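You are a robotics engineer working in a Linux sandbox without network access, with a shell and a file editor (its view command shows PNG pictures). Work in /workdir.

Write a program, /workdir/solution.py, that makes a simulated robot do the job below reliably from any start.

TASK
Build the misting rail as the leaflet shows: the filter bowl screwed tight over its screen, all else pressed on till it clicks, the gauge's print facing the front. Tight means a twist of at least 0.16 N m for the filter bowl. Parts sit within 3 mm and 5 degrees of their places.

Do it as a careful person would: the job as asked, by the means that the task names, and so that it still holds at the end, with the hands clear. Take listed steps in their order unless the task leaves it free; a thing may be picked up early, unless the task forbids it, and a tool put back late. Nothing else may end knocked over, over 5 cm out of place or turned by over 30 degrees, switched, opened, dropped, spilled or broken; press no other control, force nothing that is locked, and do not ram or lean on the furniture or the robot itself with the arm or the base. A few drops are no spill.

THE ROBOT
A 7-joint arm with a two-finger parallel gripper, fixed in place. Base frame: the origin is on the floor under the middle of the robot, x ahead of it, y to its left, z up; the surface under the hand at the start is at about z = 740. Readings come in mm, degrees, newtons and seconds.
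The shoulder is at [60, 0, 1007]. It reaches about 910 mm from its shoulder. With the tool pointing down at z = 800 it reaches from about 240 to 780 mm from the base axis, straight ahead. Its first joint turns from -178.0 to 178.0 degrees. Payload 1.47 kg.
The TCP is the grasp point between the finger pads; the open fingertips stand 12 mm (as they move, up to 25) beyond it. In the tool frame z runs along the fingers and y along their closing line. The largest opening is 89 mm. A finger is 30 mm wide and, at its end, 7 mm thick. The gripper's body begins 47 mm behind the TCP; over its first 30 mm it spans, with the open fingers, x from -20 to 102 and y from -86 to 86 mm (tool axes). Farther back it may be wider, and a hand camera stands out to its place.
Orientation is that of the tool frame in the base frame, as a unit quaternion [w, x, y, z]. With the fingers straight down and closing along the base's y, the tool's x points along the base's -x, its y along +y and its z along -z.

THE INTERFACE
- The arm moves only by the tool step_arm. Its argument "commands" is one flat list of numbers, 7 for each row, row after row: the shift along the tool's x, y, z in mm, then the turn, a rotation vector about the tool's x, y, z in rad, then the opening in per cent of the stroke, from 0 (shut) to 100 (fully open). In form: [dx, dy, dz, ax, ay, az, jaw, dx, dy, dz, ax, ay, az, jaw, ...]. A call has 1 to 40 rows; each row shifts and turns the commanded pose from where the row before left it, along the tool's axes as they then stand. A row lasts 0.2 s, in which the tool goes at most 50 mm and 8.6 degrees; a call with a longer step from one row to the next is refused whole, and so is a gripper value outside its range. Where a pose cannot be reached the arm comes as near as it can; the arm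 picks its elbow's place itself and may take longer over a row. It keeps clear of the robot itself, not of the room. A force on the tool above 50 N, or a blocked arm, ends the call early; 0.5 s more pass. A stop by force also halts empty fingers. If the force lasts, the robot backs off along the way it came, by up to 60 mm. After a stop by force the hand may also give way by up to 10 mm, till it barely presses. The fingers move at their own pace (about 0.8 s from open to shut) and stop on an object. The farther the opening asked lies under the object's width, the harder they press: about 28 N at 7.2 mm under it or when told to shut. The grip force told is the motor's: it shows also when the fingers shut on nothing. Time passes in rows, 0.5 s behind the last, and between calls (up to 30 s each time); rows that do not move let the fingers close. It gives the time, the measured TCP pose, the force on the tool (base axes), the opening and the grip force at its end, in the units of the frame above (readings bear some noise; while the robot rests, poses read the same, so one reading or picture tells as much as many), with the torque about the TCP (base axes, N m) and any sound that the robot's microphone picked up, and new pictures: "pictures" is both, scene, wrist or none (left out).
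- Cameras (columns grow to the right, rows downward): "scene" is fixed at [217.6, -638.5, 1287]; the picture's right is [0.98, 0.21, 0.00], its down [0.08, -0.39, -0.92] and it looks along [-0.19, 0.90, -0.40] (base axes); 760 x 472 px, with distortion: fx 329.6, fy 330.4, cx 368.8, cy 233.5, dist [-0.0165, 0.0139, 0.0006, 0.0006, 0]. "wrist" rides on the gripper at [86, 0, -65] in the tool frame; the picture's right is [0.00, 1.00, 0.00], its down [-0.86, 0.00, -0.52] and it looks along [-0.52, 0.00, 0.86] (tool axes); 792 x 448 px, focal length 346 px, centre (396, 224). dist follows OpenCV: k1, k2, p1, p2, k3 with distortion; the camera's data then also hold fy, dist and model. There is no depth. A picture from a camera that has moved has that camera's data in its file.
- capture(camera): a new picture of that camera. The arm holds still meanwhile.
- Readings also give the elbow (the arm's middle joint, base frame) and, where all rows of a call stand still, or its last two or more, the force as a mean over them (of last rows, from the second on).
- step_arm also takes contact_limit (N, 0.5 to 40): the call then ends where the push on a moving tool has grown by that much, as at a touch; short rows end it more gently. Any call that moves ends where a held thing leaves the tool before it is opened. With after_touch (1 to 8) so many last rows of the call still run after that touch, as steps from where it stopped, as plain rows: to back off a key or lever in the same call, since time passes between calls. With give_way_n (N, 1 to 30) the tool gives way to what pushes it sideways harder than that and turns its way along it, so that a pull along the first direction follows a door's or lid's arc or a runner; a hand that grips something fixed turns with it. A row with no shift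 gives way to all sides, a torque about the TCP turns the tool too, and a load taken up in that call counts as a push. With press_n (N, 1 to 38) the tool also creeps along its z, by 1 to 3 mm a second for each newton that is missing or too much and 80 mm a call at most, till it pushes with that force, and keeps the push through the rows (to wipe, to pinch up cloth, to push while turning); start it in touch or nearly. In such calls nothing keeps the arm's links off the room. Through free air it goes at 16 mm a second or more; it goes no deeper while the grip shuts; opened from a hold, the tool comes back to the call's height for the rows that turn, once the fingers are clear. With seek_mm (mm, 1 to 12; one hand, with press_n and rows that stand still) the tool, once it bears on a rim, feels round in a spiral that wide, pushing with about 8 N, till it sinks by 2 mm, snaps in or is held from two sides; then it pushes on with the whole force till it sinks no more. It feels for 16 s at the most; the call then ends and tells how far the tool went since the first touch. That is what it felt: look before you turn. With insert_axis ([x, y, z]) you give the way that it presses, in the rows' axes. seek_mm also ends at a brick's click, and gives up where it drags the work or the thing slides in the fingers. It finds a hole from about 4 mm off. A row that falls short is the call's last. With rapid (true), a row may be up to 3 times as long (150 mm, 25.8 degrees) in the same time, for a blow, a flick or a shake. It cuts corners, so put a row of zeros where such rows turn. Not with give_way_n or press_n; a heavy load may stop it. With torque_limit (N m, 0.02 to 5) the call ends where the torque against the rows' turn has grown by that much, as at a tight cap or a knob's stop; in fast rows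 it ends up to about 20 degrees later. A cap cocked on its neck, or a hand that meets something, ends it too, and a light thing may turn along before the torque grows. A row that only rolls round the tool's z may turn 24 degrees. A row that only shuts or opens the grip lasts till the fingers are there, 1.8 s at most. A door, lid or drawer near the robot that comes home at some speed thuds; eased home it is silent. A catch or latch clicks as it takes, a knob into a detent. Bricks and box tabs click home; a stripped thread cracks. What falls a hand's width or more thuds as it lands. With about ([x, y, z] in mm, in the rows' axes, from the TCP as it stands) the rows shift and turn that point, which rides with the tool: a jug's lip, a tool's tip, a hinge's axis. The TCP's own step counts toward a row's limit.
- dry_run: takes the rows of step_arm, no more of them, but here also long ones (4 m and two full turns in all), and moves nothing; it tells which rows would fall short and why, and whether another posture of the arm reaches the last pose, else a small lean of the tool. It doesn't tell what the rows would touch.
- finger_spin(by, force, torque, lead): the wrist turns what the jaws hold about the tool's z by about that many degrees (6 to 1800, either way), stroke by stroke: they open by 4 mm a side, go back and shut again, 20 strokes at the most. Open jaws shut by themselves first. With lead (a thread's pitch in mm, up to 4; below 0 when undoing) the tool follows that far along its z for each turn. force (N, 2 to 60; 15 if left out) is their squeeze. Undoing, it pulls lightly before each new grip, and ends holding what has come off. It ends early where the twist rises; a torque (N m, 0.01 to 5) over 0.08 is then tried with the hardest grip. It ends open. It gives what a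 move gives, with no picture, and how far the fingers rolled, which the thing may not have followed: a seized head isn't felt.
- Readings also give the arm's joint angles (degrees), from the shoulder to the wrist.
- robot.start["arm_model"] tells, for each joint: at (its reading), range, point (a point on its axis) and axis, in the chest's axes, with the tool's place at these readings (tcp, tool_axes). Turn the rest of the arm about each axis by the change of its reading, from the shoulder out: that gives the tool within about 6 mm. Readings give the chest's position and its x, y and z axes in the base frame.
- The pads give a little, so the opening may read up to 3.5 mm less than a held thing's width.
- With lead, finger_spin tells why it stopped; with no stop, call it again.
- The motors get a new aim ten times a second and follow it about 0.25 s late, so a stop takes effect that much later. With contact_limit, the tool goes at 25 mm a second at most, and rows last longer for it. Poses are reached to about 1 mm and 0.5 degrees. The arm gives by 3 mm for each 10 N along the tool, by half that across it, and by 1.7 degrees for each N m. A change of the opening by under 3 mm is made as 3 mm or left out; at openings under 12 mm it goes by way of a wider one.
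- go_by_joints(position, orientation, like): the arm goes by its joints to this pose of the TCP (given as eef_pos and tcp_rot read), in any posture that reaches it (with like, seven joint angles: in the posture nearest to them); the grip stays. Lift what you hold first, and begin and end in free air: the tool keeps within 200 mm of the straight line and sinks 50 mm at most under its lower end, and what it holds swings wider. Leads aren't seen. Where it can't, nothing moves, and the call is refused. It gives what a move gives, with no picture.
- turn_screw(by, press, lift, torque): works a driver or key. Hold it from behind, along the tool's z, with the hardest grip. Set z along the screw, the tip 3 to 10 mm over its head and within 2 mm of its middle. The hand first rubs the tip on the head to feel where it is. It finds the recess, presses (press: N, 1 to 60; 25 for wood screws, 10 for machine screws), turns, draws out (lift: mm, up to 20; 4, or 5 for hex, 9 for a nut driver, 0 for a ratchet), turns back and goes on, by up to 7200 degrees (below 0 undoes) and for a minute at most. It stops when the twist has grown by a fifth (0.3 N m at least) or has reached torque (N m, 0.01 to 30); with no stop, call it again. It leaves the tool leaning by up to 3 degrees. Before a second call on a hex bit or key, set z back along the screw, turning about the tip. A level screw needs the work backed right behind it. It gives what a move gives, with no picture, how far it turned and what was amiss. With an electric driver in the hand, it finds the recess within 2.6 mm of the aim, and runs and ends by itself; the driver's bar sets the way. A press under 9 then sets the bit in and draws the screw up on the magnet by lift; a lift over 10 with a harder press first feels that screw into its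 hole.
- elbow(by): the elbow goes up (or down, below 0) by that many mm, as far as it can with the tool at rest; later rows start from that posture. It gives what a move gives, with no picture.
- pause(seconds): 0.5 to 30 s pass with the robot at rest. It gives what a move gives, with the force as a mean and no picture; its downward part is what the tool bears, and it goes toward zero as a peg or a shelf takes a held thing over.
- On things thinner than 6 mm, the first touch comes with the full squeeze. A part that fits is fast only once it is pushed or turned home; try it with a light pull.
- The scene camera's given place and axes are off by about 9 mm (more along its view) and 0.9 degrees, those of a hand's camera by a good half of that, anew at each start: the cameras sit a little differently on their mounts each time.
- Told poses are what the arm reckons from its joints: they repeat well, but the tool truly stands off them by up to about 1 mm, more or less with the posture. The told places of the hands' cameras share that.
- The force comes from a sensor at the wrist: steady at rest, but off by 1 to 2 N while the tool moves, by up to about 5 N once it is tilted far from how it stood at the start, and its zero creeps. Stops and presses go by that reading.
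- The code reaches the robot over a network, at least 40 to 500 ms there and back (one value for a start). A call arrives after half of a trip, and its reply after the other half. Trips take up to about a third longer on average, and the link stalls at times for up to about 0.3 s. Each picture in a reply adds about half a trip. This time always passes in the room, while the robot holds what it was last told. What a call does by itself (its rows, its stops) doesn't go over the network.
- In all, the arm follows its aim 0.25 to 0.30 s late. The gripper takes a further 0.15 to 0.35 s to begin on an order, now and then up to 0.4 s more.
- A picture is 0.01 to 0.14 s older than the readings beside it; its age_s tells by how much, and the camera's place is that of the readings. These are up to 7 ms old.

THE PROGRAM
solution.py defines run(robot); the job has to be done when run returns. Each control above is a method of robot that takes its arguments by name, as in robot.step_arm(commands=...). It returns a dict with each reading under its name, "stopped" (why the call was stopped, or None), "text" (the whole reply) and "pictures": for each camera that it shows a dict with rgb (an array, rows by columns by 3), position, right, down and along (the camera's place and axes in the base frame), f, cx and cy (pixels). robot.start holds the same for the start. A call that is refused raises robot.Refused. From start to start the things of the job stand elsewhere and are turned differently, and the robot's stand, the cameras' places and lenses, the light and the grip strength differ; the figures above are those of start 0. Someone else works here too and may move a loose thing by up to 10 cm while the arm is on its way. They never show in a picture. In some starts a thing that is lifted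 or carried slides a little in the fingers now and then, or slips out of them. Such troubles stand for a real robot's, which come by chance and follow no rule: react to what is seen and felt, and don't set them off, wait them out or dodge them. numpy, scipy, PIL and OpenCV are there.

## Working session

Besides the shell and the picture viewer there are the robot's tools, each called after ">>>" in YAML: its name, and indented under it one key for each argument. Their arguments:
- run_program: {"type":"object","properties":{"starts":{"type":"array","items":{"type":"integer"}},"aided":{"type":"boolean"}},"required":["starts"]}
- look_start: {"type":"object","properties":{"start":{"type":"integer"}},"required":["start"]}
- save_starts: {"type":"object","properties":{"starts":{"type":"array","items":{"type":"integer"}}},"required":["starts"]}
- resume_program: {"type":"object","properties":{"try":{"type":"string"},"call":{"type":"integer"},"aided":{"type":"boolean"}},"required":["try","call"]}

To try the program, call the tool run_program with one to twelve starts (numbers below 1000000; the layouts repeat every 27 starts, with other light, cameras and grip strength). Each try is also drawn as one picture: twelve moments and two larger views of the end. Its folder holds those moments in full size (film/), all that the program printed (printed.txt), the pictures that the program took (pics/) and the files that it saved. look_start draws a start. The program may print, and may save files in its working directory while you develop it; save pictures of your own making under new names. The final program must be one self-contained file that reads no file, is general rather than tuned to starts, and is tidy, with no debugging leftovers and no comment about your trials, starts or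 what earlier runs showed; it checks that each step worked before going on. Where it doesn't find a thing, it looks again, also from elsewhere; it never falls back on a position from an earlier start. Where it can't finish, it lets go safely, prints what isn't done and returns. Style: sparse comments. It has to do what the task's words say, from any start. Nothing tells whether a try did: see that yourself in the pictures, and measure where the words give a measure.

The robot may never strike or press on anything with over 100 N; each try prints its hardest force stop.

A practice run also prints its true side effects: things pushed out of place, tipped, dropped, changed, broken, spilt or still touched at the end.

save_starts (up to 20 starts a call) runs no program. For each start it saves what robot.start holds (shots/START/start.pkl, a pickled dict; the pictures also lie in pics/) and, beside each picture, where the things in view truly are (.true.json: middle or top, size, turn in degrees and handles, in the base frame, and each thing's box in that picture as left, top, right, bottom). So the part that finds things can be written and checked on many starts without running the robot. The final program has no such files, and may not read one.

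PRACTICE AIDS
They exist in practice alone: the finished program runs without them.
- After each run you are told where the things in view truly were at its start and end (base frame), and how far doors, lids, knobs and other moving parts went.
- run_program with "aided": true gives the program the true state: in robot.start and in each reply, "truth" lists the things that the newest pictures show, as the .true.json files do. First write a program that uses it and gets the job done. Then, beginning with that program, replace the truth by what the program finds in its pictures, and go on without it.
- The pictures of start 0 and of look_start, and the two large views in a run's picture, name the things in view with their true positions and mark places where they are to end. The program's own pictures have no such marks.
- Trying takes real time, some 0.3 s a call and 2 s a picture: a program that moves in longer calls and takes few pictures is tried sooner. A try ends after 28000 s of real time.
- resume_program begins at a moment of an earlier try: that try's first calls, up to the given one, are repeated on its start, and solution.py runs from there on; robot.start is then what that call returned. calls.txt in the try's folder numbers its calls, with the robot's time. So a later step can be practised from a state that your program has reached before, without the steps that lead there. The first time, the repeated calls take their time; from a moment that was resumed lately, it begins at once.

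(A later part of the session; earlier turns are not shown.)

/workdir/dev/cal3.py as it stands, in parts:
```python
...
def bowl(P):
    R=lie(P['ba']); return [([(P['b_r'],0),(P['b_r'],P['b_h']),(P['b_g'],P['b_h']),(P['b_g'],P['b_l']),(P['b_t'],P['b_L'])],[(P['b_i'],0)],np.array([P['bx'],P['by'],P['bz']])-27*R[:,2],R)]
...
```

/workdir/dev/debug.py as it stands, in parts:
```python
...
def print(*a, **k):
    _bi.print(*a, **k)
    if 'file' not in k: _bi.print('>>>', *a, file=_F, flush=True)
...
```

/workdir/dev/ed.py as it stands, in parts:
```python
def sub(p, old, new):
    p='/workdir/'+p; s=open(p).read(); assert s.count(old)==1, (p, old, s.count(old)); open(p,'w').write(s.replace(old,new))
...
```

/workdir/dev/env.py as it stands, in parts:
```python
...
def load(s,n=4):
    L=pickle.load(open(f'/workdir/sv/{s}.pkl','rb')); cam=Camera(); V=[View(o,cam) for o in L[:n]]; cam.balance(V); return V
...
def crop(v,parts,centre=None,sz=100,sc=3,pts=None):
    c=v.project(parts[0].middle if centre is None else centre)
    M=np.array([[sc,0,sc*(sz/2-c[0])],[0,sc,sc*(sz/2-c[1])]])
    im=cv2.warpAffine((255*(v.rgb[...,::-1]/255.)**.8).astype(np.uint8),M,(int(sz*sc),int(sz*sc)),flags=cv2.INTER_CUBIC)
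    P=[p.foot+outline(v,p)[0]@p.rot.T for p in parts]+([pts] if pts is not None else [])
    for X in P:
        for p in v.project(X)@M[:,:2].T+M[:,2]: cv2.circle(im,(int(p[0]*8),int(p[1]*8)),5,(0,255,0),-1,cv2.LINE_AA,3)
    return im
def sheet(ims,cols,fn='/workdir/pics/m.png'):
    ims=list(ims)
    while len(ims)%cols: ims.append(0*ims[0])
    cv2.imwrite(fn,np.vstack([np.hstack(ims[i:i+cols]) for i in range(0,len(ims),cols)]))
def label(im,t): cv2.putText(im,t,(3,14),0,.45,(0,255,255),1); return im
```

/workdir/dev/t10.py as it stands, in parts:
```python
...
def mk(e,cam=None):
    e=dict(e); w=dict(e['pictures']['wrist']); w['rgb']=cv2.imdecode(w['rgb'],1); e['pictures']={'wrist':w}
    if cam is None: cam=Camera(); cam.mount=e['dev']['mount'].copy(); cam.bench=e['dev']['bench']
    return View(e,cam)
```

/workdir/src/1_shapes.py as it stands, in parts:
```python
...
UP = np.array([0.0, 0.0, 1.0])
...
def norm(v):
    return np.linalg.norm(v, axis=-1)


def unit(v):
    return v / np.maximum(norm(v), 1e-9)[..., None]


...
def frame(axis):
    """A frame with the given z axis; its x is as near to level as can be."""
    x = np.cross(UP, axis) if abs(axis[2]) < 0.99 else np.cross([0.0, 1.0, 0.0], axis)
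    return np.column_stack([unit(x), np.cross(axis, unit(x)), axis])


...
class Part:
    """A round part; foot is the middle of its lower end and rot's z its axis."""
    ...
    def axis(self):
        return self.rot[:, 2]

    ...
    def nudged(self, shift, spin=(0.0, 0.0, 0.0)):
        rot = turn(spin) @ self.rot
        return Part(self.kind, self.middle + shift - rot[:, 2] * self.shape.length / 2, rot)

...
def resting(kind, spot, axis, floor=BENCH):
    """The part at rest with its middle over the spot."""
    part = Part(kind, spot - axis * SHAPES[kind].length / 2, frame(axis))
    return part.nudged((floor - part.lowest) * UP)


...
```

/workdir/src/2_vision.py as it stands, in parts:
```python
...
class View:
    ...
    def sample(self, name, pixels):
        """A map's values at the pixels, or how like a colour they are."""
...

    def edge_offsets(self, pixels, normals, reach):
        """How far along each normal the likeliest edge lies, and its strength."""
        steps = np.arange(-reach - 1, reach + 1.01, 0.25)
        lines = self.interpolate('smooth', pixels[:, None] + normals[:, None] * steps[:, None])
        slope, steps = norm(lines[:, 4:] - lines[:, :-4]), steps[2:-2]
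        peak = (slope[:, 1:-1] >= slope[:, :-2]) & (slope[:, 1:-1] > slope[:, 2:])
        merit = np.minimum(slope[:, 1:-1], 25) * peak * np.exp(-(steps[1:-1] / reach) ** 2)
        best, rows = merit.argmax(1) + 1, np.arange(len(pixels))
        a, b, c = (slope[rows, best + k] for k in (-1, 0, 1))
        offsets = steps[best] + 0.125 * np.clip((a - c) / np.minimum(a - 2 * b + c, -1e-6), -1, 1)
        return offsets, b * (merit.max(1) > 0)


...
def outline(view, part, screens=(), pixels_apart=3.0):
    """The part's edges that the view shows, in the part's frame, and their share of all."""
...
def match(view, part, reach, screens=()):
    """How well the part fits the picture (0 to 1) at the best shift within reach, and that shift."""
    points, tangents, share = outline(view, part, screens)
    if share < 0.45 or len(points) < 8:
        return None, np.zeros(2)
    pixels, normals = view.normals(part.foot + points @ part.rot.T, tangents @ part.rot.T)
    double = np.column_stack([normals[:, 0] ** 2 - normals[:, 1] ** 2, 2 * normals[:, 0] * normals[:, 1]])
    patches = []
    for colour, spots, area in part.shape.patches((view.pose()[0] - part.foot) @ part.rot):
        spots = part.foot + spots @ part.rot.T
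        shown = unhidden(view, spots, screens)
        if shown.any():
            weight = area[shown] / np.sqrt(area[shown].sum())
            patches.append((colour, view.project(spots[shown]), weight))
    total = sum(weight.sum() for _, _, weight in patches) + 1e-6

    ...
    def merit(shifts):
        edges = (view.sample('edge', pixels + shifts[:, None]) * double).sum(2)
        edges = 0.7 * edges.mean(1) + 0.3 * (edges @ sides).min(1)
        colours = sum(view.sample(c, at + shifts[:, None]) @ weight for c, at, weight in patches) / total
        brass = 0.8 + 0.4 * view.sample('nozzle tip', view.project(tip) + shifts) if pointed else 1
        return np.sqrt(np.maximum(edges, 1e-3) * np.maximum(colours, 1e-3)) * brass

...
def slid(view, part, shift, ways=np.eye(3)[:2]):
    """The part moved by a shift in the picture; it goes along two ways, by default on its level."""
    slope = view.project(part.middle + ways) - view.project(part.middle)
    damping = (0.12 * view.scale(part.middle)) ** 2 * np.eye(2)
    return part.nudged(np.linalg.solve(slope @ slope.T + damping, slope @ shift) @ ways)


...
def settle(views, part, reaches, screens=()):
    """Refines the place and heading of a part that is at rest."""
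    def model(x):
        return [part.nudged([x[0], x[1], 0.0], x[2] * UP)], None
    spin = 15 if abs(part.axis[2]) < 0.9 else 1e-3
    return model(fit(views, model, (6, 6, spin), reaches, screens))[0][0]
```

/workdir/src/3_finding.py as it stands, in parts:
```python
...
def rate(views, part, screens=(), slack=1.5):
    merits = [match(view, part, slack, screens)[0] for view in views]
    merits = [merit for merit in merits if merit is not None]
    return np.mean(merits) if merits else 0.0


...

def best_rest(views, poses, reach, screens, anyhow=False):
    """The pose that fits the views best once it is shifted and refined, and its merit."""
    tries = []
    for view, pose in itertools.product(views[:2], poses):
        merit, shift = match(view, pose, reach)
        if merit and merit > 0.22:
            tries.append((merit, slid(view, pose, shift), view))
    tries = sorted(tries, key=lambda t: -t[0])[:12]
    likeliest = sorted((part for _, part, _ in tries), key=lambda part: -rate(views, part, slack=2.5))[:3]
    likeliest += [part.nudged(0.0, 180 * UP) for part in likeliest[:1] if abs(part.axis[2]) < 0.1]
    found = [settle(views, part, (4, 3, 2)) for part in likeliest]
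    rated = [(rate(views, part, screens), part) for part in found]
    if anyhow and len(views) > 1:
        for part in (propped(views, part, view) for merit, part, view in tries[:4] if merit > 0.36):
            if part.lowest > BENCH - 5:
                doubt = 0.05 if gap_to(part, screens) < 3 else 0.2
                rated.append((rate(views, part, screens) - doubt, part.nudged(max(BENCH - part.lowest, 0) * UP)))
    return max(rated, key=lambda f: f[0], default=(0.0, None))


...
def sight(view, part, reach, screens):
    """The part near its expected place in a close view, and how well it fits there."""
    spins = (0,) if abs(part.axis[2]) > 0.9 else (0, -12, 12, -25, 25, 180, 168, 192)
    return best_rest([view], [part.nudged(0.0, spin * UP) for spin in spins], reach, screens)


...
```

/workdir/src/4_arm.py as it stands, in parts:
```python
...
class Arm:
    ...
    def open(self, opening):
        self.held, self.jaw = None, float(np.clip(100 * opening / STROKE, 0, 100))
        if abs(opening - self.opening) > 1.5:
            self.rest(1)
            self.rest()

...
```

```bash
cd /workdir && cat src/6_bench.py; cat dev/env.py dev/t10.py dev/ed.py
```

```text
# The leaflet's steps: the part, its station, and its height over the manifold.
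STEPS = (('filter screen', 0, 8), ('filter bowl', 0, 1), ('valve wheel', 1, 0), ('pressure gauge', 2, 0),
         ('short riser', 4, 0), ('short riser', 5, 0), ('long riser', 3, 0), ('long riser', 6, 0),
         ('orange nozzle', 4, 55), ('orange nozzle', 5, 55), ('blue nozzle', 3, 95), ('blue nozzle', 6, 95))

# What it costs a plan to move another part out of the way, and to set a part down for a new grip.
MOVABLE, REGRIP = 25.0, 3.0
DRAG = 45.0


def alike(part, other):
    return part.kind == other.kind and norm(part.middle - other.middle) < 15


def unread(part):
    """The gauge goes to its seat only from where it stands with its print up."""
    return np.inf if 'gauge' in part.kind and part.axis[2] < 0.9 else 0.0


class Bench:
    """What is known of the things on the bench, and the plans that follow from it."""

    def __init__(self, kin):
        self.kin = kin
        self.leaflets, self.rail, self.strip, self.clutter = [], None, None, None
        self.loose, self.doubted, self.balked, self.dragged, self.done = [], [], [], [], 0
        self.spots, self.border = np.zeros((0, 3)), None

    def seat(self, step):
        kind, station, height = STEPS[step]
        return Part(kind, self.rail.stations[station].foot + height * UP, self.rail.rot)

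    def fitted(self):
        return [self.seat(step) for step in range(self.done)]

    def top(self, station):
        """The uppermost thing at a station."""
        return [self.rail.stations[station],
                *(self.seat(step) for step in range(self.done) if STEPS[step][1] == station)][-1]

    def mark(self, station):
        """What to look for at a station."""
        top = self.top(station)
        if 'riser' not in top.kind:
            return top
        tip = f'{top.kind} tip'
        return Part(tip, top.foot + (top.shape.length - SHAPES[tip].length) * UP, top.rot)

    def blocks(self):
        return self.leaflets + [self.rail.plate, self.rail.body, self.rail.inlet]

    def fixed(self):
        rail = self.rail.solids + self.fitted() if self.rail else []
        return self.leaflets + rail + (self.strip.solids if self.strip else [])

    def solids(self, but=None):
        return self.fixed() + [p for p in self.loose if p is not but] + ([self.clutter] if self.clutter else [])

    def obstacles(self, but=None, loose=np.inf):
        return ([(solid, np.inf) for solid in self.fixed()] + [(self.clutter, 12.0)]
                + [(part, loose) for part in self.loose if part is not but])

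    def missing(self):
        kinds = [kind for kind, _, _ in STEPS[self.done:]]
        return [kind for kind in dict.fromkeys(kinds) if kinds.count(kind) > sum(p.kind == kind for p in self.loose)]

    def doubt(self, part):
        """What speaks against a find: it was in vain before, was there all along, or lies far from the kit."""
        doubt = 0.06 * sum(alike(part, other) for other in self.doubted)
        doubt += 0.02 * sum(alike(part, other) for other, _ in self.balked + self.dragged)
        if self.clutter:
            doubt += 0.08 * (self.clutter.distance(part.middle) < 2) + max(-self.inland(part.middle) - 120, 0) / 1000
        return doubt

    def candidates(self, views, centre, radius, **how):
        """Pairs of a merit and a missing part that the views may show, the best first."""
        strip = find_strip(views, self.blocks()) if any('riser' in kind for kind in self.missing()) else None
        if strip and (not self.strip or max(self.strip.board.distance(np.array(strip.pegs))) > 0):
            self.strip = strip
        pegs, board = (self.strip.pegs, [self.strip.board]) if self.strip else ([], [])
        known = self.loose + self.fitted() + board
        found = find_parts(views, self.missing(), centre, radius, self.blocks(), known, pegs, **how)
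        found = sorted(((merit - self.doubt(part), part) for merit, part in found), key=lambda f: -f[0])
        return [(merit, part) for i, (merit, part) in enumerate(found) if self.wants(merit, part)
                and not any(alike(part, better) for _, better in found[:i])]

    def all_spots(self, centre):
        """Spots close together on the bench around a centre, and on top of the manifold."""
        grid = [centre + [x, y, 0] for x in range(-108, 109, 36) for y in range(-108, 109, 36)]
        return grid + [self.rail.origin + along * self.rail.rot[:, 0] for along in np.arange(-164.0, 170, 21)]

    def wants(self, merit, part):
        """Whether a find is missing and not a known part; one that is plain to see may have pushed a neighbour."""
        return part.kind in self.missing() and gap_to(part, self.loose) > (-13 if merit > 0.55 else -5)

    def adopt(self, candidates, least=0.41):
        for merit, part in candidates:
            if merit > least and self.wants(merit, part):
                self.loose.append(part)

    def chart(self, views):
        """Notes the clutter, and the bare spots among the kit's things where a part may be set down."""
        feet = np.array([part.foot[:2] for part in self.loose if 'riser' in part.kind])
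        if self.strip and len(feet) == len(self.strip.pegs):
            self.strip = Strip(feet.mean(0), bearing(np.linalg.svd(feet - feet.mean(0))[2][0]))
        self.clutter = Clutter(views, self.fixed() + self.loose)
        corners = [self.rail.plate.corners()] + [p.middle + 25 * heading(np.arange(0.0, 360, 45)) for p in self.loose]
        corners += [self.strip.board.corners()] if self.strip else []
        self.border = ConvexHull(np.vstack(corners)[:, :2]).equations
        ground = Ground(views, BENCH, self.leaflets)
        bare = (ground.merged('plain') > 0.45) & (ground.count > 0)
        for thing in self.loose + [self.rail.plate]:
            bare |= thing.distance(ground.points) < 25
        points = ground.points[::4, ::4][ndimage.distance_transform_edt(bare)[::4, ::4] * ground.CELL > 30]
        self.spots = points[self.inland(points) > 12]

    def inland(self, points):
        """How far the points lie inside the area that the kit covers."""
        return -(points[..., :2] @ self.border[:, :2].T + self.border[:, 2]).max(-1)

    def free_spots(self, part, keep_off=()):
        """A few roomy spots in easy reach, the best first."""
        spots, radius = self.spots, self.kin.radius(self.spots)
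        room = np.min([solid.distance(spots + height * UP) for solid in [*self.solids(part), *keep_off]
                       for height in (5, 60)], 0)
        merit = (np.minimum(room, 75) + np.minimum(self.inland(spots), 40) / 2 - norm(spots - part.foot) / 40
                 - np.maximum(np.abs(radius - 500) - 90, 0) / 3)
        chosen = []
        for i in np.argsort(-merit):
            if room[i] > 32 and len(chosen) < 6 and all(norm(spots[i] - spot) > 50 for spot in chosen):
                chosen.append(spots[i])
        return chosen

    def balking(self, part, ways):
        """For each hold and roll, what it costs that the fingers were stopped on much the same way before."""
        rots = np.array([hold.tool_pose(part, ROLLS)[1] for hold in ways])
        count = sum((rots * rot).sum((2, 3)) > 2.85 for other, rot in self.balked if alike(part, other))
        return np.where(count > 1, np.inf, 6.0 * count)

    def plan(self, part, seat, keep_off, far=False):
        """How to take a part to its seat, or without one just out of the way.

        Gives the hold, its roll and posture at the part, and where to set the part down for another grip;
        or None if there is no way.
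        """
        ways = holds(part.kind, far)
        firmness = np.array([hold.cost for hold in ways])

        def costs(pose):
            return grasp_costs(self.kin, pose, ways, self.obstacles(part))[0]

        source, above = grasp_costs(self.kin, part, ways, self.obstacles(part, MOVABLE))
        source += firmness[:, None] + self.balking(part, ways)
        ending = np.where([hold.skew for hold in ways], np.inf, 0.0)[:, None]
        best, stops, there = (np.full_like(source, np.inf), None), [], np.zeros((0, len(ways)))
        if seat:
            ending = costs(seat) + np.array([fitting_cost(hold) for hold in ways])[:, None]
            best = source + unread(part) + (ending if 'gauge' in part.kind else ending.min(1, keepdims=True)), None
        axes = [UP] + ([] if part.axis[2] > 0.9 else list(heading(np.arange(0.0, 360.0, 45.0))))
        for spot in self.free_spots(part, keep_off):
            if best[0].min() < source.min() + (10 if best[1] else 7):
                break
            stops += [resting(part.kind, spot, axis) for axis in axes]
            there = np.vstack([there] + [costs(stop).min(1) for stop in stops[len(there):]])
            again = REGRIP + there + firmness
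            onward = (again + ending.min(1)).min(1) + [unread(stop) for stop in stops]
            for _ in range(2):
                onward = np.minimum(onward, (again[:, None] + there + onward[:, None]).min((1, 2)))
            plans = [(source + (cost + rest)[:, None], stop) for stop, cost, rest in zip(stops, there, onward)]
            best = min([best] + plans, key=lambda plan: plan[0].min())
        total, stop = best
        if np.isinf(total.min()):
            return None if far else self.plan(part, seat, keep_off, far=True)
        way, roll = np.unravel_index(total.argmin(), total.shape)
        return ways[way], ROLLS[roll], above[way, roll], stop

    def plan_touch(self, part, ways, points, rolls=ROLLS):
        """How the shut fingertips get onto a point of the part and on to the others: cost, posture above, pose."""
        points = [Part(part.kind, point, np.eye(3)) for point in points]
        costs, postures = zip(*(grasp_costs(self.kin, point, ways, self.obstacles(part), rolls) for point in points))
        cost = np.max(costs, 0) + [[hold.cost] for hold in ways]
        way, roll = np.unravel_index(cost.argmin(), cost.shape)
        return cost.min(), postures[0][way, roll], ways[way].tool_pose(points[0], rolls[roll])

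    def plan_drag(self, part):
        """How to roll a part into the open under the fingertips: posture above, pose and shift; or None.

        Their leading edge is best the lowest, so that the rest stays clear of what the part lies against.
        """
        ways = [touch_hold(part.kind, -side * dip, side * 11, abs(dip - 20) / 5, 90 + side * 90)
                for dip in (-15, 0, 15, 25) for side in (1, -1)]
        ways += [touch_hold(part.kind, lean, x, 12, spin + about) for about in (0, 180)
                 for lean, x, spin in ((-20, 11, 90), (20, -11, 90), (35, -11, 90), (60, -15, 0))]
        spheres, options = part_spheres(part), []
        for along, yaw in itertools.product((0, -0.3, 0.3), np.arange(0.0, 360.0, 15.0)):
            line = part.middle + along * part.shape.length * part.axis + np.arange(80.0)[:, None] * UP
            top, shift = line[part.distance(line) <= 0][-1], DRAG * heading(yaw)
            cost, *plan = self.plan_touch(part, ways, [top - UP, top + shift - 3 * UP], turn(yaw * UP)[None])
            path = spheres[:, :3] + np.array([0.2, 0.4, 0.8])[:, None, None] * shift
            room = clearance(path, spheres[:, 3], self.solids(part), 25).mean()
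            tried = sum(alike(part, other) and norm(shift - earlier) < 15 for other, earlier in self.dragged)
            cost += abs(self.kin.radius(top + shift) - 500) / 30 - room
            cost += 15 * (abs(along) + abs(heading(yaw) @ part.axis) + tried)
            options.append((cost, *plan, shift))
        cost, *plan = min(options, key=lambda option: option[0])
        on_peg = part.axis[2] > 0.9 and part.lowest > BENCH + 10
        return None if np.isinf(cost) or on_peg else plan

    def plan_slide(self, reach):
        """The shift that brings the filter head within reach, and the space that the manifold sweeps."""
        rail, line = self.rail, np.arange(-160.0, 161.0, 5.0)
        shifts = np.stack([*np.meshgrid(line, line), np.zeros((len(line),) * 2)], -1).reshape(-1, 3)
        shifts = shifts[self.kin.radius(rail.stations[0].foot + shifts) < reach]
        edge = [(x, y, -30) for x in np.linspace(-167, 177, 24) for y in (-40, 40)]
        edge += [(x, y, -30) for x in (-167, 177) for y in (-20, 0, 20)] + [(-183, 0, -18)]
        edge = rail.origin + np.array(edge) @ rail.rot.T
        swept = (edge + shifts[:, None, None] * np.linspace(0.2, 1, 7)[:, None, None]).reshape(len(shifts), -1, 3)
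        cost = norm(shifts) / 15 + np.maximum(self.kin.radius(rail.stations[-1].foot + shifts) - reach, 0) / 15
        cost += np.maximum(-self.inland(edge + shifts[:, None]).min(1) - 10, 0) / 3
        for solid in self.leaflets + [self.clutter] + ([self.strip.board] if self.strip else []):
            gap = solid.distance(swept).min(1)
            cost += np.where(gap > min(8, solid.distance(edge).min()), np.maximum(20 - gap, 0) / 5, 60)
        gaps = [part.distance(swept).min(1) for part in self.loose]
        cost += sum(6.0 * (gap < 22) for gap in gaps)
        if cost.min() >= 60:
            raise Trouble('the manifold cannot be drawn nearer')
        best = cost.argmin()
        shift, plate = shifts[best] @ rail.rot, rail.plate
        area = Block(rail.origin, rail.rot, plate.low + np.minimum(shift, 0), plate.high + np.maximum(shift, 0))
        return shifts[best], [part for part, gap in zip(self.loose, gaps) if gap[best] < 22], area
import glob,pickle,sys,time
for f in sorted(glob.glob('/workdir/src/*.py')): exec(compile(open(f).read(),f,'exec'))
np.set_printoptions(precision=2,suppress=True,linewidth=200)
TR=pickle.load(open('/workdir/sv/truth.pkl','rb'))
def load(s,n=4):
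    L=pickle.load(open(f'/workdir/sv/{s}.pkl','rb')); cam=Camera(); V=[View(o,cam) for o in L[:n]]; cam.balance(V); return V
def tpart(t):
    ax=UP if t.get('tilt',0)<45 else heading(t['yaw'])
    return resting(t['name'],np.array(t['centre']),ax,PEG_FOOT if 'riser' in t['name'] and t['centre'][2]>780 else BENCH)
def trail(s):
    m=[t for t in TR[s] if t['name']=='mist manifold'][0]; c=np.array(m['centre'])+3.2*heading(m['yaw']); return Rail(c[0],c[1],m['yaw'])
def crop(v,parts,centre=None,sz=100,sc=3,pts=None):
    c=v.project(parts[0].middle if centre is None else centre)
    M=np.array([[sc,0,sc*(sz/2-c[0])],[0,sc,sc*(sz/2-c[1])]])
    im=cv2.warpAffine((255*(v.rgb[...,::-1]/255.)**.8).astype(np.uint8),M,(int(sz*sc),int(sz*sc)),flags=cv2.INTER_CUBIC)
    P=[p.foot+outline(v,p)[0]@p.rot.T for p in parts]+([pts] if pts is not None else [])
    for X in P:
        for p in v.project(X)@M[:,:2].T+M[:,2]: cv2.circle(im,(int(p[0]*8),int(p[1]*8)),5,(0,255,0),-1,cv2.LINE_AA,3)
    return im
def sheet(ims,cols,fn='/workdir/pics/m.png'):
    ims=list(ims)
    while len(ims)%cols: ims.append(0*ims[0])
    cv2.imwrite(fn,np.vstack([np.hstack(ims[i:i+cols]) for i in range(0,len(ims),cols)]))
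def label(im,t): cv2.putText(im,t,(3,14),0,.45,(0,255,255),1); return im
exec(open('/workdir/dev/env.py').read())
def mk(e,cam=None):
    e=dict(e); w=dict(e['pictures']['wrist']); w['rgb']=cv2.imdecode(w['rgb'],1); e['pictures']={'wrist':w}
    if cam is None: cam=Camera(); cam.mount=e['dev']['mount'].copy(); cam.bench=e['dev']['bench']
    return View(e,cam)
def sub(p, old, new):
    p='/workdir/'+p; s=open(p).read(); assert s.count(old)==1, (p, old, s.count(old)); open(p,'w').write(s.replace(old,new))
def between(p, a, b, new):
    p='/workdir/'+p; s=open(p).read(); i=s.index(a); j=s.index(b,i) if b else len(s); open(p,'w').write(s[:i]+new+s[j:])
S,V,F,A,G,B,J,D='src/1_shapes.py src/2_vision.py src/3_finding.py src/4_arm.py src/5_grasps.py src/6_bench.py src/7_job.py dev/debug.py'.split()
```

```bash
cd /workdir && cat > dev/t20.py <<'EOF'
exec(open('/workdir/dev/t10.py').read())
import re
def rev(p):
    pivot = 7 if 'bowl' in p.kind else p.shape.length/2
    if abs(p.axis[2])>0.9: return resting(p.kind,p.middle,-p.axis)
    return p.nudged((2*pivot-p.shape.length)*p.axis,180*UP)
for d in sorted(glob.glob('/workdir/runs/0[345]*')):
    try: L=pickle.load(open(d+'/L.pkl','rb')); log=open(d+'/log.txt').read()
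    except Exception as e: continue
    for m in re.finditer(r'sight  -> \(([\d.]+) filter bowl@\[([^\]]*)\](?:/\[([^\]]*)\])?\) #(\d+)',log):
        foot=np.array(m[2].split(),float); ax=unit(np.array(m[3].split(','),float)) if m[3] else UP
        p=Part('filter bowl',foot,frame(ax)); v=mk(L[int(m[4])])
        a=best_rest([v],[p],5,[]); 
        q=rev(p); 
        tries=[]
        for spin in ((0,) if abs(ax[2])>.9 else (0,-12,12)):
            qq=q.nudged(0.0,spin*UP); mm,sh=match(v,qq,8)
            if mm: qq=settle([v],slid(v,qq,sh),(4,3,2)); tries.append(rate([v],qq))
        print(d[-13:],m[4],'stand' if ax[2]>.9 else 'inv' if ax[2]<-.9 else 'lie',m[1],f'rev {max(tries,default=0):.2f}', '<<<' if max(tries,default=0)>float(m[1])-0.08 else '')
EOF
python3 dev/t20.py | awk '{printf "%s | ", $0; if (NR%3==0) print ""}'
```

```text
s/030_start14 112 lie 0.50 rev 0.39  | s/030_start14 116 lie 0.51 rev 0.34  | s/030_start18 84 lie 0.40 rev 0.50 <<< | 
s/030_start18 88 lie 0.55 rev 0.39  | s/030_start26 85 stand 0.60 rev 0.34  | s/030_start26 89 stand 0.58 rev 0.34  | 
ns/030_start4 73 stand 0.61 rev 0.33  | ns/030_start4 77 stand 0.63 rev 0.33  | ns/030_start8 73 lie 0.56 rev 0.32  | 
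ns/030_start8 77 lie 0.51 rev 0.33  | /031_start100 21 stand 0.55 rev 0.31  | /031_start100 23 stand 0.57 rev 0.30  | 
/031_start101 24 lie 0.51 rev 0.52 <<< | /031_start101 25 lie 0.56 rev 0.40  | /031_start101 26 lie 0.55 rev 0.39  | 
/031_start101 28 lie 0.61 rev 0.43  | /031_start101 30 stand 0.65 rev 0.33  | /031_start102 28 lie 0.51 rev 0.44 <<< | 
/031_start102 29 lie 0.54 rev 0.38  | /031_start102 31 lie 0.61 rev 0.26  | /031_start102 33 stand 0.57 rev 0.29  | 
/031_start103 27 lie 0.53 rev 0.49 <<< | /031_start103 28 lie 0.61 rev 0.49  | /031_start103 30 stand 0.50 rev 0.29  | 
/031_start104 21 lie 0.50 rev 0.62 <<< | /031_start104 22 lie 0.66 rev 0.45  | /031_start104 23 lie 0.67 rev 0.40  | 
/031_start104 25 stand 0.60 rev 0.33  | /031_start105 21 stand 0.63 rev 0.36  | /031_start105 23 stand 0.59 rev 0.32  | 
ns/032_start0 21 lie 0.54 rev 0.38  | ns/032_start0 23 lie 0.59 rev 0.48  | ns/032_start0 25 stand 0.56 rev 0.27  | 
s/032_start18 22 lie 0.58 rev 0.41  | s/032_start18 24 lie 0.66 rev 0.42  | s/032_start18 26 stand 0.61 rev 0.33  | 
ns/032_start4 21 stand 0.60 rev 0.32  | ns/032_start8 21 lie 0.53 rev 0.36  | ns/032_start8 23 lie 0.65 rev 0.39  | 
ns/032_start8 25 stand 0.61 rev 0.31  | ns/036_start0 36 lie 0.55 rev 0.39  | ns/036_start0 38 lie 0.64 rev 0.47  | 
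ns/036_start0 40 stand 0.59 rev 0.28  | s/036_start18 22 lie 0.59 rev 0.41  | s/036_start18 24 lie 0.63 rev 0.39  | 
s/036_start18 26 stand 0.60 rev 0.32  | ns/036_start4 21 stand 0.60 rev 0.33  | ns/036_start8 21 lie 0.53 rev 0.36  | 
ns/036_start8 23 lie 0.64 rev 0.38  | ns/036_start8 25 stand 0.60 rev 0.30  | s/037_start18 22 lie 0.59 rev 0.41  | 
s/037_start18 24 lie 0.60 rev 0.42  | s/037_start18 25 lie 0.62 rev 0.42  | s/037_start18 27 stand 0.60 rev 0.33  | 
s/037_start19 21 stand 0.56 rev 0.32  | s/037_start19 23 stand 0.59 rev 0.35  | ns/037_start2 36 lie 0.59 rev 0.46  | 
ns/037_start2 38 stand 0.56 rev 0.25  | ns/037_start4 28 stand 0.60 rev 0.33  | s/038_start13 22 stand 0.49 rev 0.26  | 
s/038_start13 24 stand 0.52 rev 0.31  | s/038_start19 21 stand 0.58 rev 0.31  | s/038_start19 23 stand 0.61 rev 0.36  | 
ns/038_start2 21 lie 0.59 rev 0.47  | ns/038_start2 23 stand 0.57 rev 0.26  | ns/038_start3 21 stand 0.61 rev 0.33  | 
s/039_start19 21 stand 0.55 rev 0.35  | s/039_start19 23 stand 0.61 rev 0.36  | s/039_start22 27 lie 0.49 rev 0.51 <<< | 
s/039_start22 28 lie 0.59 rev 0.41  | s/039_start22 35 lie 0.54 rev 0.44  | s/039_start22 37 stand 0.58 rev 0.29  | 
ns/039_start7 21 lie 0.40 rev 0.35 <<< | ns/039_start7 22 lie 0.59 rev 0.39  | ns/039_start7 23 lie 0.57 rev 0.50 <<< | 
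ns/039_start7 24 lie 0.62 rev 0.50  | ns/039_start7 26 stand 0.58 rev 0.33  | s/040_start11 30 lie 0.53 rev 0.51 <<< | 
s/040_start11 31 lie 0.47 rev 0.40 <<< | s/040_start11 33 stand 0.52 rev 0.26  | s/040_start15 22 stand 0.54 rev 0.30  | 
ns/040_start2 28 lie 0.32 rev 0.45 <<< | ns/040_start2 29 lie 0.59 rev 0.44  | ns/040_start2 30 lie 0.60 rev 0.47  | 
ns/040_start2 32 stand 0.56 rev 0.26  | s/040_start24 35 stand 0.67 rev 0.37  | s/040_start24 37 stand 0.59 rev 0.32  | 
ns/040_start8 21 lie 0.21 rev 0.19 <<< | ns/040_start8 28 lie 0.55 rev 0.36  | ns/040_start8 30 lie 0.64 rev 0.38  | 
ns/040_start8 32 stand 0.59 rev 0.28  | s/041_start11 23 lie 0.53 rev 0.50 <<< | s/041_start11 24 lie 0.48 rev 0.40 <<< | 
s/041_start11 26 stand 0.51 rev 0.25  | ns/041_start2 21 lie 0.60 rev 0.48  | ns/041_start2 23 stand 0.55 rev 0.26  | 
s/041_start22 27 lie 0.50 rev 0.51 <<< | s/041_start22 28 lie 0.56 rev 0.44  | s/041_start22 30 stand 0.58 rev 0.31  | 
ns/041_start9 23 lie 0.59 rev 0.47  | ns/041_start9 25 lie 0.59 rev 0.41  | ns/041_start9 27 stand 0.50 rev 0.27  | 
/044_start200 23 lie 0.53 rev 0.49 <<< | /044_start200 24 lie 0.49 rev 0.40  | /044_start200 26 stand 0.53 rev 0.26  | 
/044_start201 23 lie 0.53 rev 0.37  | /044_start201 25 lie 0.60 rev 0.40  | /044_start201 27 stand 0.54 rev 0.31  | 
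/044_start202 44 stand 0.58 rev 0.32  | /044_start202 46 stand 0.59 rev 0.35  | /044_start203 23 lie 0.56 rev 0.41  | 
/044_start203 25 lie 0.62 rev 0.38  | /044_start203 27 stand 0.60 rev 0.33  | /044_start204 22 stand 0.55 rev 0.31  | 
/044_start205 21 stand 0.59 rev 0.31  | s/045_start17 51 lie 0.65 rev 0.40  | /045_start202 29 stand 0.58 rev 0.35  | 
/045_start204 43 stand 0.55 rev 0.31  | /045_start204 50 lie 0.57 rev 0.37  | /045_start204 52 lie 0.58 rev 0.50 <<< | 
/045_start204 55 stand 0.62 rev 0.34  | /045_start205 34 stand 0.57 rev 0.28  | /045_start205 41 lie 0.56 rev 0.36  | 
/045_start205 43 lie 0.62 rev 0.43  | /045_start205 45 stand 0.56 rev 0.31  | ns/045_start3 32 stand 0.58 rev 0.33  | 
ns/045_start3 39 lie 0.65 rev 0.47  | ns/045_start3 40 lie 0.52 rev 0.37  | ns/045_start3 41 lie 0.53 rev 0.37  | 
ns/045_start3 43 stand 0.54 rev 0.27  | ns/045_start7 35 lie 0.58 rev 0.45  | /046_start206 21 lie 0.60 rev 0.44  | 
/046_start206 23 stand 0.62 rev 0.32  | /046_start207 22 lie 0.57 rev 0.40  | /046_start207 24 lie 0.56 rev 0.44  | 
/046_start207 26 stand 0.60 rev 0.31  | /046_start208 45 stand 0.56 rev 0.30  | /046_start208 47 stand 0.63 rev 0.34  | 
/046_start209 25 lie 0.54 rev 0.53 <<< | /046_start209 26 lie 0.51 rev 0.42  | /046_start209 27 lie 0.54 rev 0.40  | 
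/046_start209 29 lie 0.59 rev 0.46  | /046_start209 31 stand 0.55 rev 0.30  | /046_start210 28 lie 0.51 rev 0.50 <<< | 
/046_start210 29 lie 0.60 rev 0.28  | /046_start210 31 lie 0.55 rev 0.38  | /046_start210 32 lie 0.54 rev 0.37  | 
/046_start210 35 stand 0.59 rev 0.33  | /046_start211 26 lie 0.52 rev 0.47 <<< | /046_start211 27 lie 0.55 rev 0.42  | 
/046_start211 28 lie 0.58 rev 0.43  | /046_start211 30 stand 0.64 rev 0.34  | /046_start212 21 lie 0.52 rev 0.66 <<< | 
/046_start212 22 lie 0.58 rev 0.39  | /046_start212 24 stand 0.59 rev 0.29  | /047_start213 21 stand 0.65 rev 0.35  | 
/047_start213 23 stand 0.57 rev 0.29  | /047_start214 23 lie 0.58 rev 0.40  | /047_start214 25 stand 0.61 rev 0.30  | 
/047_start215 22 stand 0.53 rev 0.22  | /047_start215 24 stand 0.62 rev 0.34  | /047_start216 21 lie 0.54 rev 0.38  | 
/047_start216 23 lie 0.63 rev 0.50  | /047_start216 25 stand 0.54 rev 0.28  | /047_start217 42 lie 0.53 rev 0.39  | 
/047_start217 44 lie 0.54 rev 0.37  | /047_start217 46 stand 0.59 rev 0.31  | /047_start218 21 lie 0.58 rev 0.46  | 
/047_start218 23 stand 0.53 rev 0.24  | /047_start219 21 stand 0.55 rev 0.26  | /049_start221 24 lie 0.52 rev 0.41  | 
/049_start221 26 lie 0.55 rev 0.41  | /049_start221 28 stand 0.53 rev 0.30  | /049_start222 25 lie 0.52 rev 0.36  | 
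/049_start222 27 lie 0.57 rev 0.39  | /049_start222 29 stand 0.61 rev 0.33  | /049_start223 23 lie 0.56 rev 0.49 <<< | 
/049_start223 24 lie 0.54 rev 0.51 <<< | /049_start223 25 lie 0.57 rev 0.47  | /049_start223 27 stand 0.54 rev 0.28  | 
/049_start224 23 lie 0.52 rev 0.37  | /049_start224 25 lie 0.61 rev 0.46  | /049_start224 27 stand 0.59 rev 0.35  | 
/049_start225 25 lie 0.58 rev 0.48  | /049_start225 27 lie 0.60 rev 0.38  | /049_start225 29 stand 0.52 rev 0.24  | 
/049_start235 30 stand 0.52 rev 0.31  | /049_start235 32 stand 0.57 rev 0.32  | /050_start220 23 stand 0.61 rev 0.32  | 
/050_start226 27 lie 0.52 rev 0.37  | /050_start226 29 lie 0.60 rev 0.43  | /050_start226 31 stand 0.53 rev 0.28  | 
/050_start227 25 lie 0.53 rev 0.58 <<< | /050_start227 26 lie 0.57 rev 0.42  | /050_start227 28 stand 0.57 rev 0.31  | 
/050_start228 32 lie 0.50 rev 0.56 <<< | /050_start228 34 lie 0.54 rev 0.39  | /050_start228 36 stand 0.59 rev 0.29  | 
/050_start229 24 stand 0.17 rev 0.10 <<< | /050_start230 25 lie 0.55 rev 0.40  | /050_start230 27 lie 0.55 rev 0.42  | 
/050_start230 29 stand 0.56 rev 0.29  | /050_start235 23 stand 0.53 rev 0.32  | /050_start235 25 stand 0.59 rev 0.32  | 
/051_start229 23 stand 0.59 rev 0.22  | /051_start229 25 stand 0.61 rev 0.35  | /052_start231 31 stand 0.53 rev 0.24  | 
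/052_start232 23 stand 0.62 rev 0.33  | /052_start233 23 lie 0.65 rev 0.46  | /052_start233 25 stand 0.60 rev 0.34  | 
/052_start234 24 lie 0.60 rev 0.40  | /052_start234 26 lie 0.61 rev 0.41  | /052_start234 28 stand 0.62 rev 0.32  | 
/052_start236 27 lie 0.51 rev 0.54 <<< | /052_start236 28 lie 0.57 rev 0.43  | /052_start236 29 lie 0.56 rev 0.40  | 
/052_start236 31 lie 0.56 rev 0.42  | /052_start236 33 stand 0.52 rev 0.20  | /052_start236 35 stand 0.58 rev 0.31  | 
/052_start237 28 lie 0.44 rev 0.00  | /052_start237 29 lie 0.52 rev 0.30  | /052_start237 30 lie 0.50 rev 0.30  | 
/052_start237 32 lie 0.52 rev 0.50 <<< | /052_start237 34 stand 0.52 rev 0.29  | /052_start238 28 lie 0.49 rev 0.46 <<< | 
/052_start238 29 lie 0.51 rev 0.38  | /052_start238 30 lie 0.57 rev 0.36  | /052_start238 32 stand 0.51 rev 0.29  | 
/053_start239 24 lie 0.54 rev 0.66 <<< | /053_start239 25 lie 0.57 rev 0.36  | /053_start239 27 stand 0.58 rev 0.29  | 
/053_start240 23 stand 0.59 rev 0.35  | /053_start240 25 stand 0.62 rev 0.35  | /053_start241 25 lie 0.59 rev 0.46  | 
/053_start241 27 stand 0.64 rev 0.35  | /053_start242 24 stand 0.51 rev 0.23  | /053_start242 26 stand 0.59 rev 0.33  | 
/053_start243 23 lie 0.57 rev 0.38  | /053_start243 25 lie 0.65 rev 0.46  | /053_start243 27 stand 0.61 rev 0.32  | 
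/053_start244 25 stand 0.56 rev 0.31  | /053_start244 27 stand 0.61 rev 0.32  | /053_start245 23 lie 0.59 rev 0.45  | 
/053_start245 25 stand 0.57 rev 0.29  | /054_start246 23 stand 0.58 rev 0.31  | /054_start247 23 stand 0.54 rev 0.30  | 
/054_start248 24 lie 0.53 rev 0.40  | /054_start248 26 lie 0.52 rev 0.36  | /054_start248 28 stand 0.58 rev 0.32  | 
/054_start249 26 lie 0.39 rev 0.51 <<< | /054_start249 28 lie 0.47 rev 0.64 <<< | /054_start249 30 stand 0.30 rev 0.64 <<< | 
/054_start249 36 stand 0.29 rev 0.63 <<< | /054_start249 42 stand 0.30 rev 0.64 <<< | /054_start249 48 stand 0.26 rev 0.62 <<< | 
/054_start249 55 inv 0.62 rev 0.39  | /054_start249 57 lie 0.48 rev 0.35  | /054_start249 59 stand 0.54 rev 0.31  | 
/054_start250 23 lie 0.54 rev 0.45  | /054_start250 24 lie 0.54 rev 0.40  | /054_start250 32 lie 0.63 rev 0.43  | 
/054_start250 34 stand 0.58 rev 0.31  | /054_start251 23 lie 0.52 rev 0.38  | /054_start251 25 lie 0.58 rev 0.39  | 
/054_start251 26 lie 0.61 rev 0.42  | /054_start251 28 stand 0.55 rev 0.28  | /054_start252 25 lie 0.51 rev 0.42  | 
/054_start252 28 lie 0.51 rev 0.33  | /054_start252 29 lie 0.52 rev 0.34  | /054_start252 32 stand 0.53 rev 0.29  | 
```

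```bash
cd /workdir && cat > dev/t21.py <<'EOF'
exec(open('/workdir/dev/t10.py').read())
import re
ims=[]
for r,i in [('031_start104',21),('046_start212',21),('053_start239',24),('050_start228',32),('052_start236',27),('040_start2',28),('050_start227',25),('030_start18',84),('041_start22',27),('046_start209',25),('049_start223',24),('052_start237',32)]:
    d='/workdir/runs/'+r; L=pickle.load(open(d+'/L.pkl','rb')); log=open(d+'/log.txt').read()
    for m in re.finditer(r'sight  -> \(([\d.]+) filter bowl@\[([^\]]*)\](?:/\[([^\]]*)\])?\) #(\d+)',log):
        if int(m[4])!=i: continue
        foot=np.array(m[2].split(),float); ax=unit(np.array(m[3].split(','),float)) if m[3] else UP
        p=Part('filter bowl',foot,frame(ax)); v=mk(L[i])
        before=[Part(*q) for q in L[i]['dev']['loose'] if q[0]=='filter bowl'][0]
        ims.append(label(crop(v,[p],sz=240,sc=1.6),f'{r} {i} m{m[1]} dot {before.axis@p.axis:.2f} d {norm(before.middle-p.middle):.0f}'))
sheet(ims,4)
EOF
python3 dev/t21.py
```

```text
(no output)
```

View /workdir/pics/m.png

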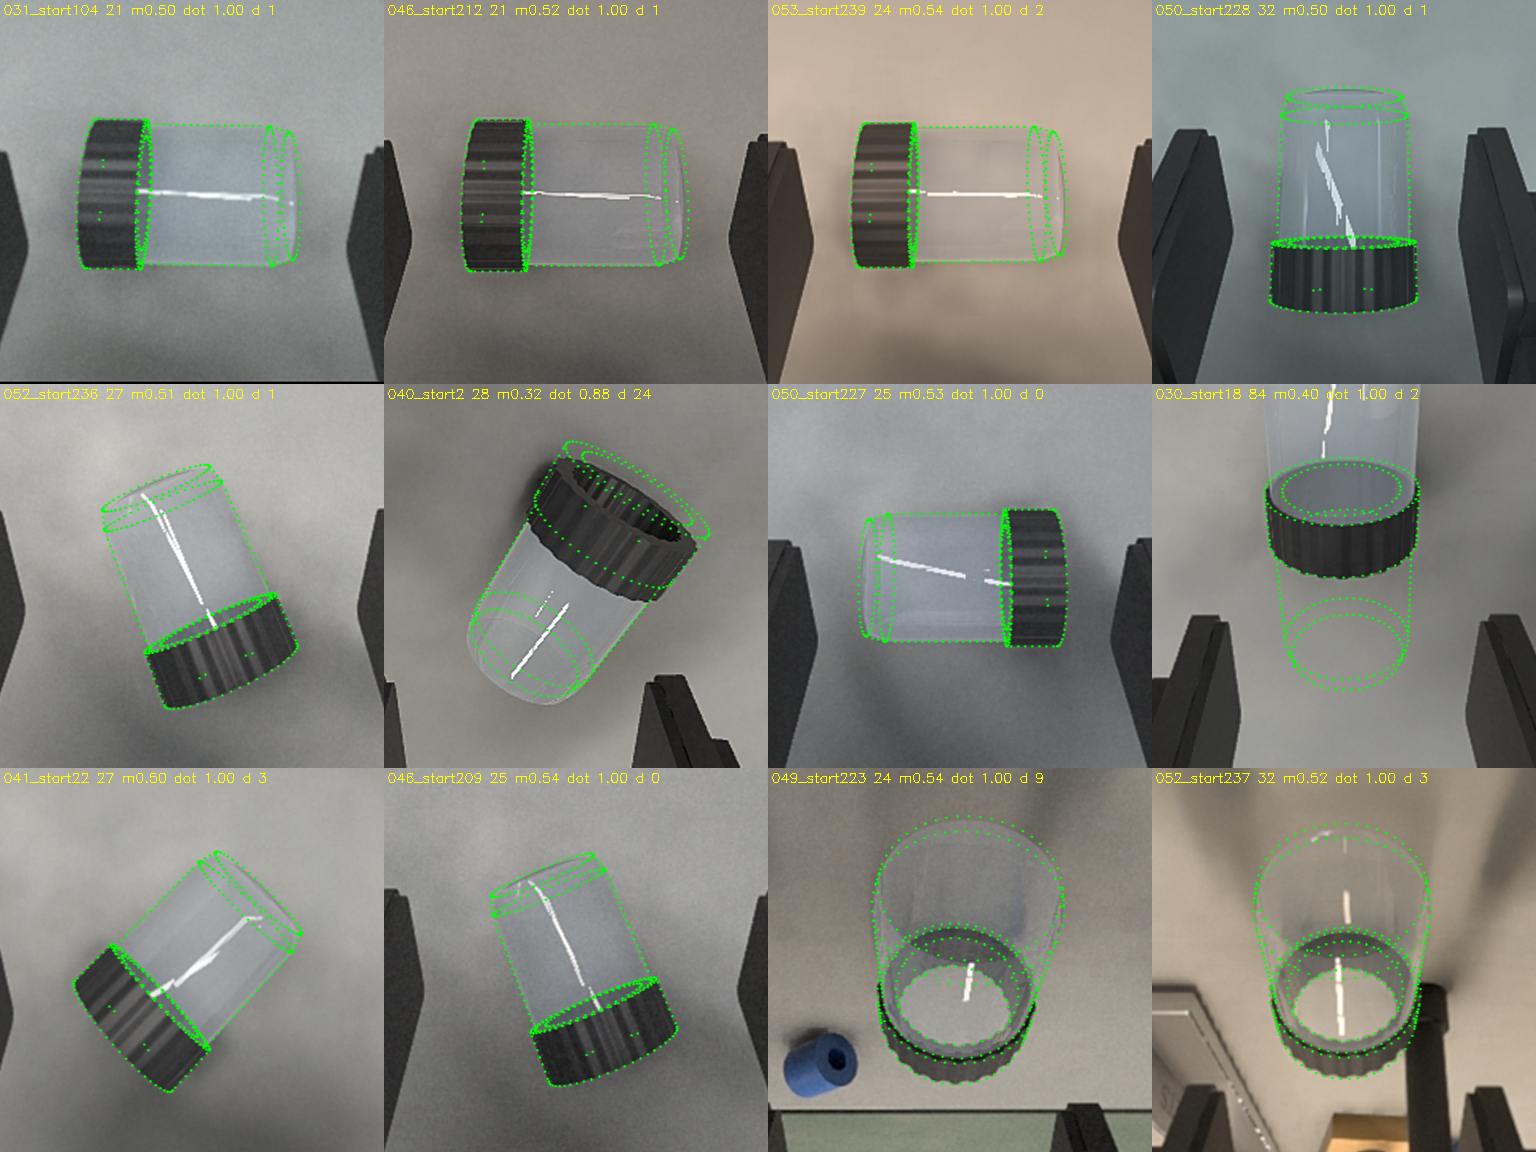

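```bash
cd /workdir && cat > dev/t22.py <<'EOF'
exec(open('/workdir/dev/t10.py').read())
import re
def rev(p):
    if abs(p.axis[2])>0.9: return resting(p.kind,p.middle,-p.axis)
    return p.nudged((14-p.shape.length)*p.axis,180*UP)
def wall(view,p):
    points,tangents,share=outline(view,p)
    m=(points[:,2]>16)&(np.abs(tangents[:,2])>0.9)
    if m.sum()<4: return 0.0,0
    pixels,normals=view.normals(p.foot+points[m]@p.rot.T,tangents[m]@p.rot.T)
    double=np.column_stack([normals[:,0]**2-normals[:,1]**2,2*normals[:,0]*normals[:,1]])
    e=np.max([(view.sample('edge',pixels+k*normals)*double).sum(1) for k in (-2,-1,0,1,2)],0)
    return e.mean(),m.sum()
out=[]
for d in sorted(glob.glob('/workdir/runs/0[345]*')):
    try: L=pickle.load(open(d+'/L.pkl','rb')); log=open(d+'/log.txt').read()
    except Exception as e: continue
    for m in re.finditer(r'sight  -> \(([\d.]+) filter bowl@\[([^\]]*)\](?:/\[([^\]]*)\])?\) #(\d+)',log):
        foot=np.array(m[2].split(),float); ax=unit(np.array(m[3].split(','),float)) if m[3] else UP
        if abs(ax[2])>.9: continue
        p=Part('filter bowl',foot,frame(ax)); v=mk(L[int(m[4])])
        a,b=wall(v,p),wall(v,rev(p))
        out.append((a[0]-b[0],f"{d[-12:]} #{m[4]} m{m[1]} wall {a[0]:.2f}({a[1]}) rev {b[0]:.2f}({b[1]})"))
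out.sort(); print(len(out))
for o in out[:25]: print(o[1])
print(np.percentile([o[0] for o in out],[10,25,50,75]))
EOF
python3 dev/t22.py
```

```text
147
/030_start18 #84 m0.40 wall 0.09(38) rev 0.48(40)
054_start249 #26 m0.39 wall 0.02(40) rev 0.33(40)
054_start249 #28 m0.47 wall 0.26(40) rev 0.44(30)
049_start221 #26 m0.55 wall 0.42(40) rev 0.42(20)
052_start237 #32 m0.52 wall 0.50(40) rev 0.48(30)
049_start223 #25 m0.57 wall 0.50(40) rev 0.47(20)
s/039_start7 #21 m0.40 wall 0.13(40) rev 0.09(40)
s/040_start8 #21 m0.21 wall 0.15(31) rev 0.06(40)
049_start223 #24 m0.54 wall 0.50(40) rev 0.40(28)
054_start248 #26 m0.52 wall 0.43(40) rev 0.32(28)
s/036_start0 #38 m0.64 wall 0.52(40) rev 0.39(28)
044_start201 #25 m0.60 wall 0.52(40) rev 0.38(30)
050_start226 #29 m0.60 wall 0.47(40) rev 0.32(30)
046_start207 #24 m0.56 wall 0.59(40) rev 0.43(30)
052_start237 #30 m0.50 wall 0.35(38) rev 0.19(40)
050_start230 #27 m0.55 wall 0.53(40) rev 0.36(28)
s/032_start0 #23 m0.59 wall 0.51(40) rev 0.35(28)
052_start238 #29 m0.51 wall 0.52(40) rev 0.33(28)
031_start104 #22 m0.66 wall 0.75(40) rev 0.56(28)
052_start237 #29 m0.52 wall 0.34(38) rev 0.15(40)
050_start228 #34 m0.54 wall 0.57(40) rev 0.37(30)
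052_start237 #28 m0.44 wall 0.34(40) rev 0.11(7)
045_start204 #52 m0.58 wall 0.59(40) rev 0.36(30)
046_start209 #29 m0.59 wall 0.55(40) rev 0.31(30)
046_start209 #25 m0.54 wall 0.39(40) rev 0.15(26)
[0.16 0.29 0.38 0.49]
```

```bash
cd /workdir && cp -r src bak/src_e && python3 - <<'EOF'
exec(open('dev/ed.py').read())
sub(V,'''    def edge_offsets(self, pixels, normals, reach):''','''    def edge_support(self, pixels, normals):
        """How strong an edge crosses each normal, from -1 to 1."""
        double = np.column_stack([normals[:, 0] ** 2 - normals[:, 1] ** 2, 2 * normals[:, 0] * normals[:, 1]])
        return (self.sample('edge', pixels) * double).sum(-1)

    def edge_offsets(self, pixels, normals, reach):''')
sub(V,'''    double = np.column_stack([normals[:, 0] ** 2 - normals[:, 1] ** 2, 2 * normals[:, 0] * normals[:, 1]])
    patches = []''','''    patches = []''')
sub(V,'''(view.sample('edge', pixels + shifts[:, None]) * double).sum(2)''','''view.edge_support(pixels + shifts[:, None], normals)''')
sub(F,'''def best_rest(views, poses, reach, screens, anyhow=False):''','''def right_way_round(views, part):
    """A lying bowl as it is or end for end about its collar, which only its faint clear wall tells apart."""
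    def wall(bowl):
        support = []
        for view in views:
            points, tangents, _ = outline(view, bowl)
            side = (points[:, 2] > bowl.shape.clear_from + 2) & (np.abs(tangents[:, 2]) > 0.9)
            if side.sum() > 3:
                pixels, normals = view.normals(bowl.foot + points[side] @ bowl.rot.T, tangents[side] @ bowl.rot.T)
                near = pixels + np.arange(-2, 3)[:, None, None] * normals
                support.append(view.edge_support(near, normals).max(0).mean())
        return np.mean(support) if support else 0.0

    if 'bowl' not in part.kind or abs(part.axis[2]) > 0.1:
        return part
    other = part.nudged((part.shape.clear_from - part.shape.length) * part.axis, 180 * UP)
    return settle(views, other, (3, 2)) if wall(other) > wall(part) + 0.1 else part


def best_rest(views, poses, reach, screens, anyhow=False):''')
sub(F,'''    found = [settle(views, part, (4, 3, 2)) for part in likeliest]''','''    found = [right_way_round(views, settle(views, part, (4, 3, 2))) for part in likeliest]''')
sub(F,'''    spins = (0,) if abs(part.axis[2]) > 0.9 else (0, -12, 12, -25, 25, 180, 168, 192)
    return best_rest([view], [part.nudged(0.0, spin * UP) for spin in spins], reach, screens)''','''    if abs(part.axis[2]) > 0.9:
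        poses = [part] + [part.nudged(0.0, 180 * part.rot[:, 0])] * ('bowl' in part.kind)
    else:
        poses = [part.nudged(0.0, spin * UP) for spin in (0, -12, 12, -25, 25, 180, 168, 192)]
    return best_rest([view], poses, reach, screens)''')
EOF
cat > dev/t23.py <<'EOF'
exec(open('/workdir/dev/t10.py').read())
import re
n=0
for d in sorted(glob.glob('/workdir/runs/0[345]*')):
    try: L=pickle.load(open(d+'/L.pkl','rb')); log=open(d+'/log.txt').read()
    except Exception as e: continue
    for m in re.finditer(r'sight  -> \(([\d.]+) filter bowl@\[([^\]]*)\](?:/\[([^\]]*)\])?\) #(\d+)',log):
        foot=np.array(m[2].split(),float); ax=unit(np.array(m[3].split(','),float)) if m[3] else UP
        p=Part('filter bowl',foot,frame(ax)); e=L[int(m[4])]; v=mk(e)
        before=[Part(*q) for q in e['dev']['loose'] if q[0]=='filter bowl'][0]
        mm,q=sight(v,before,14,[]); n+=1
        if q is None or norm(q.middle-p.middle)>2 or q.axis@p.axis<0.99: print(d[-12:],m[4],m[1],p.foot,p.axis,'->',f'{mm:.2f}',q and q.foot,q and q.axis)
print(n)
EOF
python3 dev/t23.py
```

```text
/030_start18 84 0.40 [549.8 486.7 759.3] [-0.7   0.71  0.  ] -> 0.50 [539.76 497.   759.3 ] [ 0.69 -0.72  0.  ]
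054_start249 26 0.39 [645.4 495.4 759.3] [-0.99 -0.17  0.  ] -> 0.51 [631.54 492.95 759.3 ] [0.98 0.18 0.  ]
054_start249 28 0.47 [536.6 321.1 759.3] [0.02 1.   0.  ] -> 0.63 [536.73 334.88 759.3 ] [-0.01 -1.    0.  ]
054_start249 30 0.30 [550.1 262.2 740. ] [0. 0. 1.] -> 0.65 [551.31 260.6  794.  ] [ 0. -0. -1.]
054_start249 36 0.29 [552.9 264.1 740. ] [0. 0. 1.] -> 0.64 [554.12 261.59 794.  ] [ 0. -0. -1.]
054_start249 42 0.30 [554.3 265.4 740. ] [0. 0. 1.] -> 0.64 [554.46 261.99 794.  ] [ 0. -0. -1.]
054_start249 48 0.26 [508.5 -27.4 740. ] [0. 0. 1.] -> 0.62 [505.6  -25.82 794.  ] [ 0. -0. -1.]
270
```

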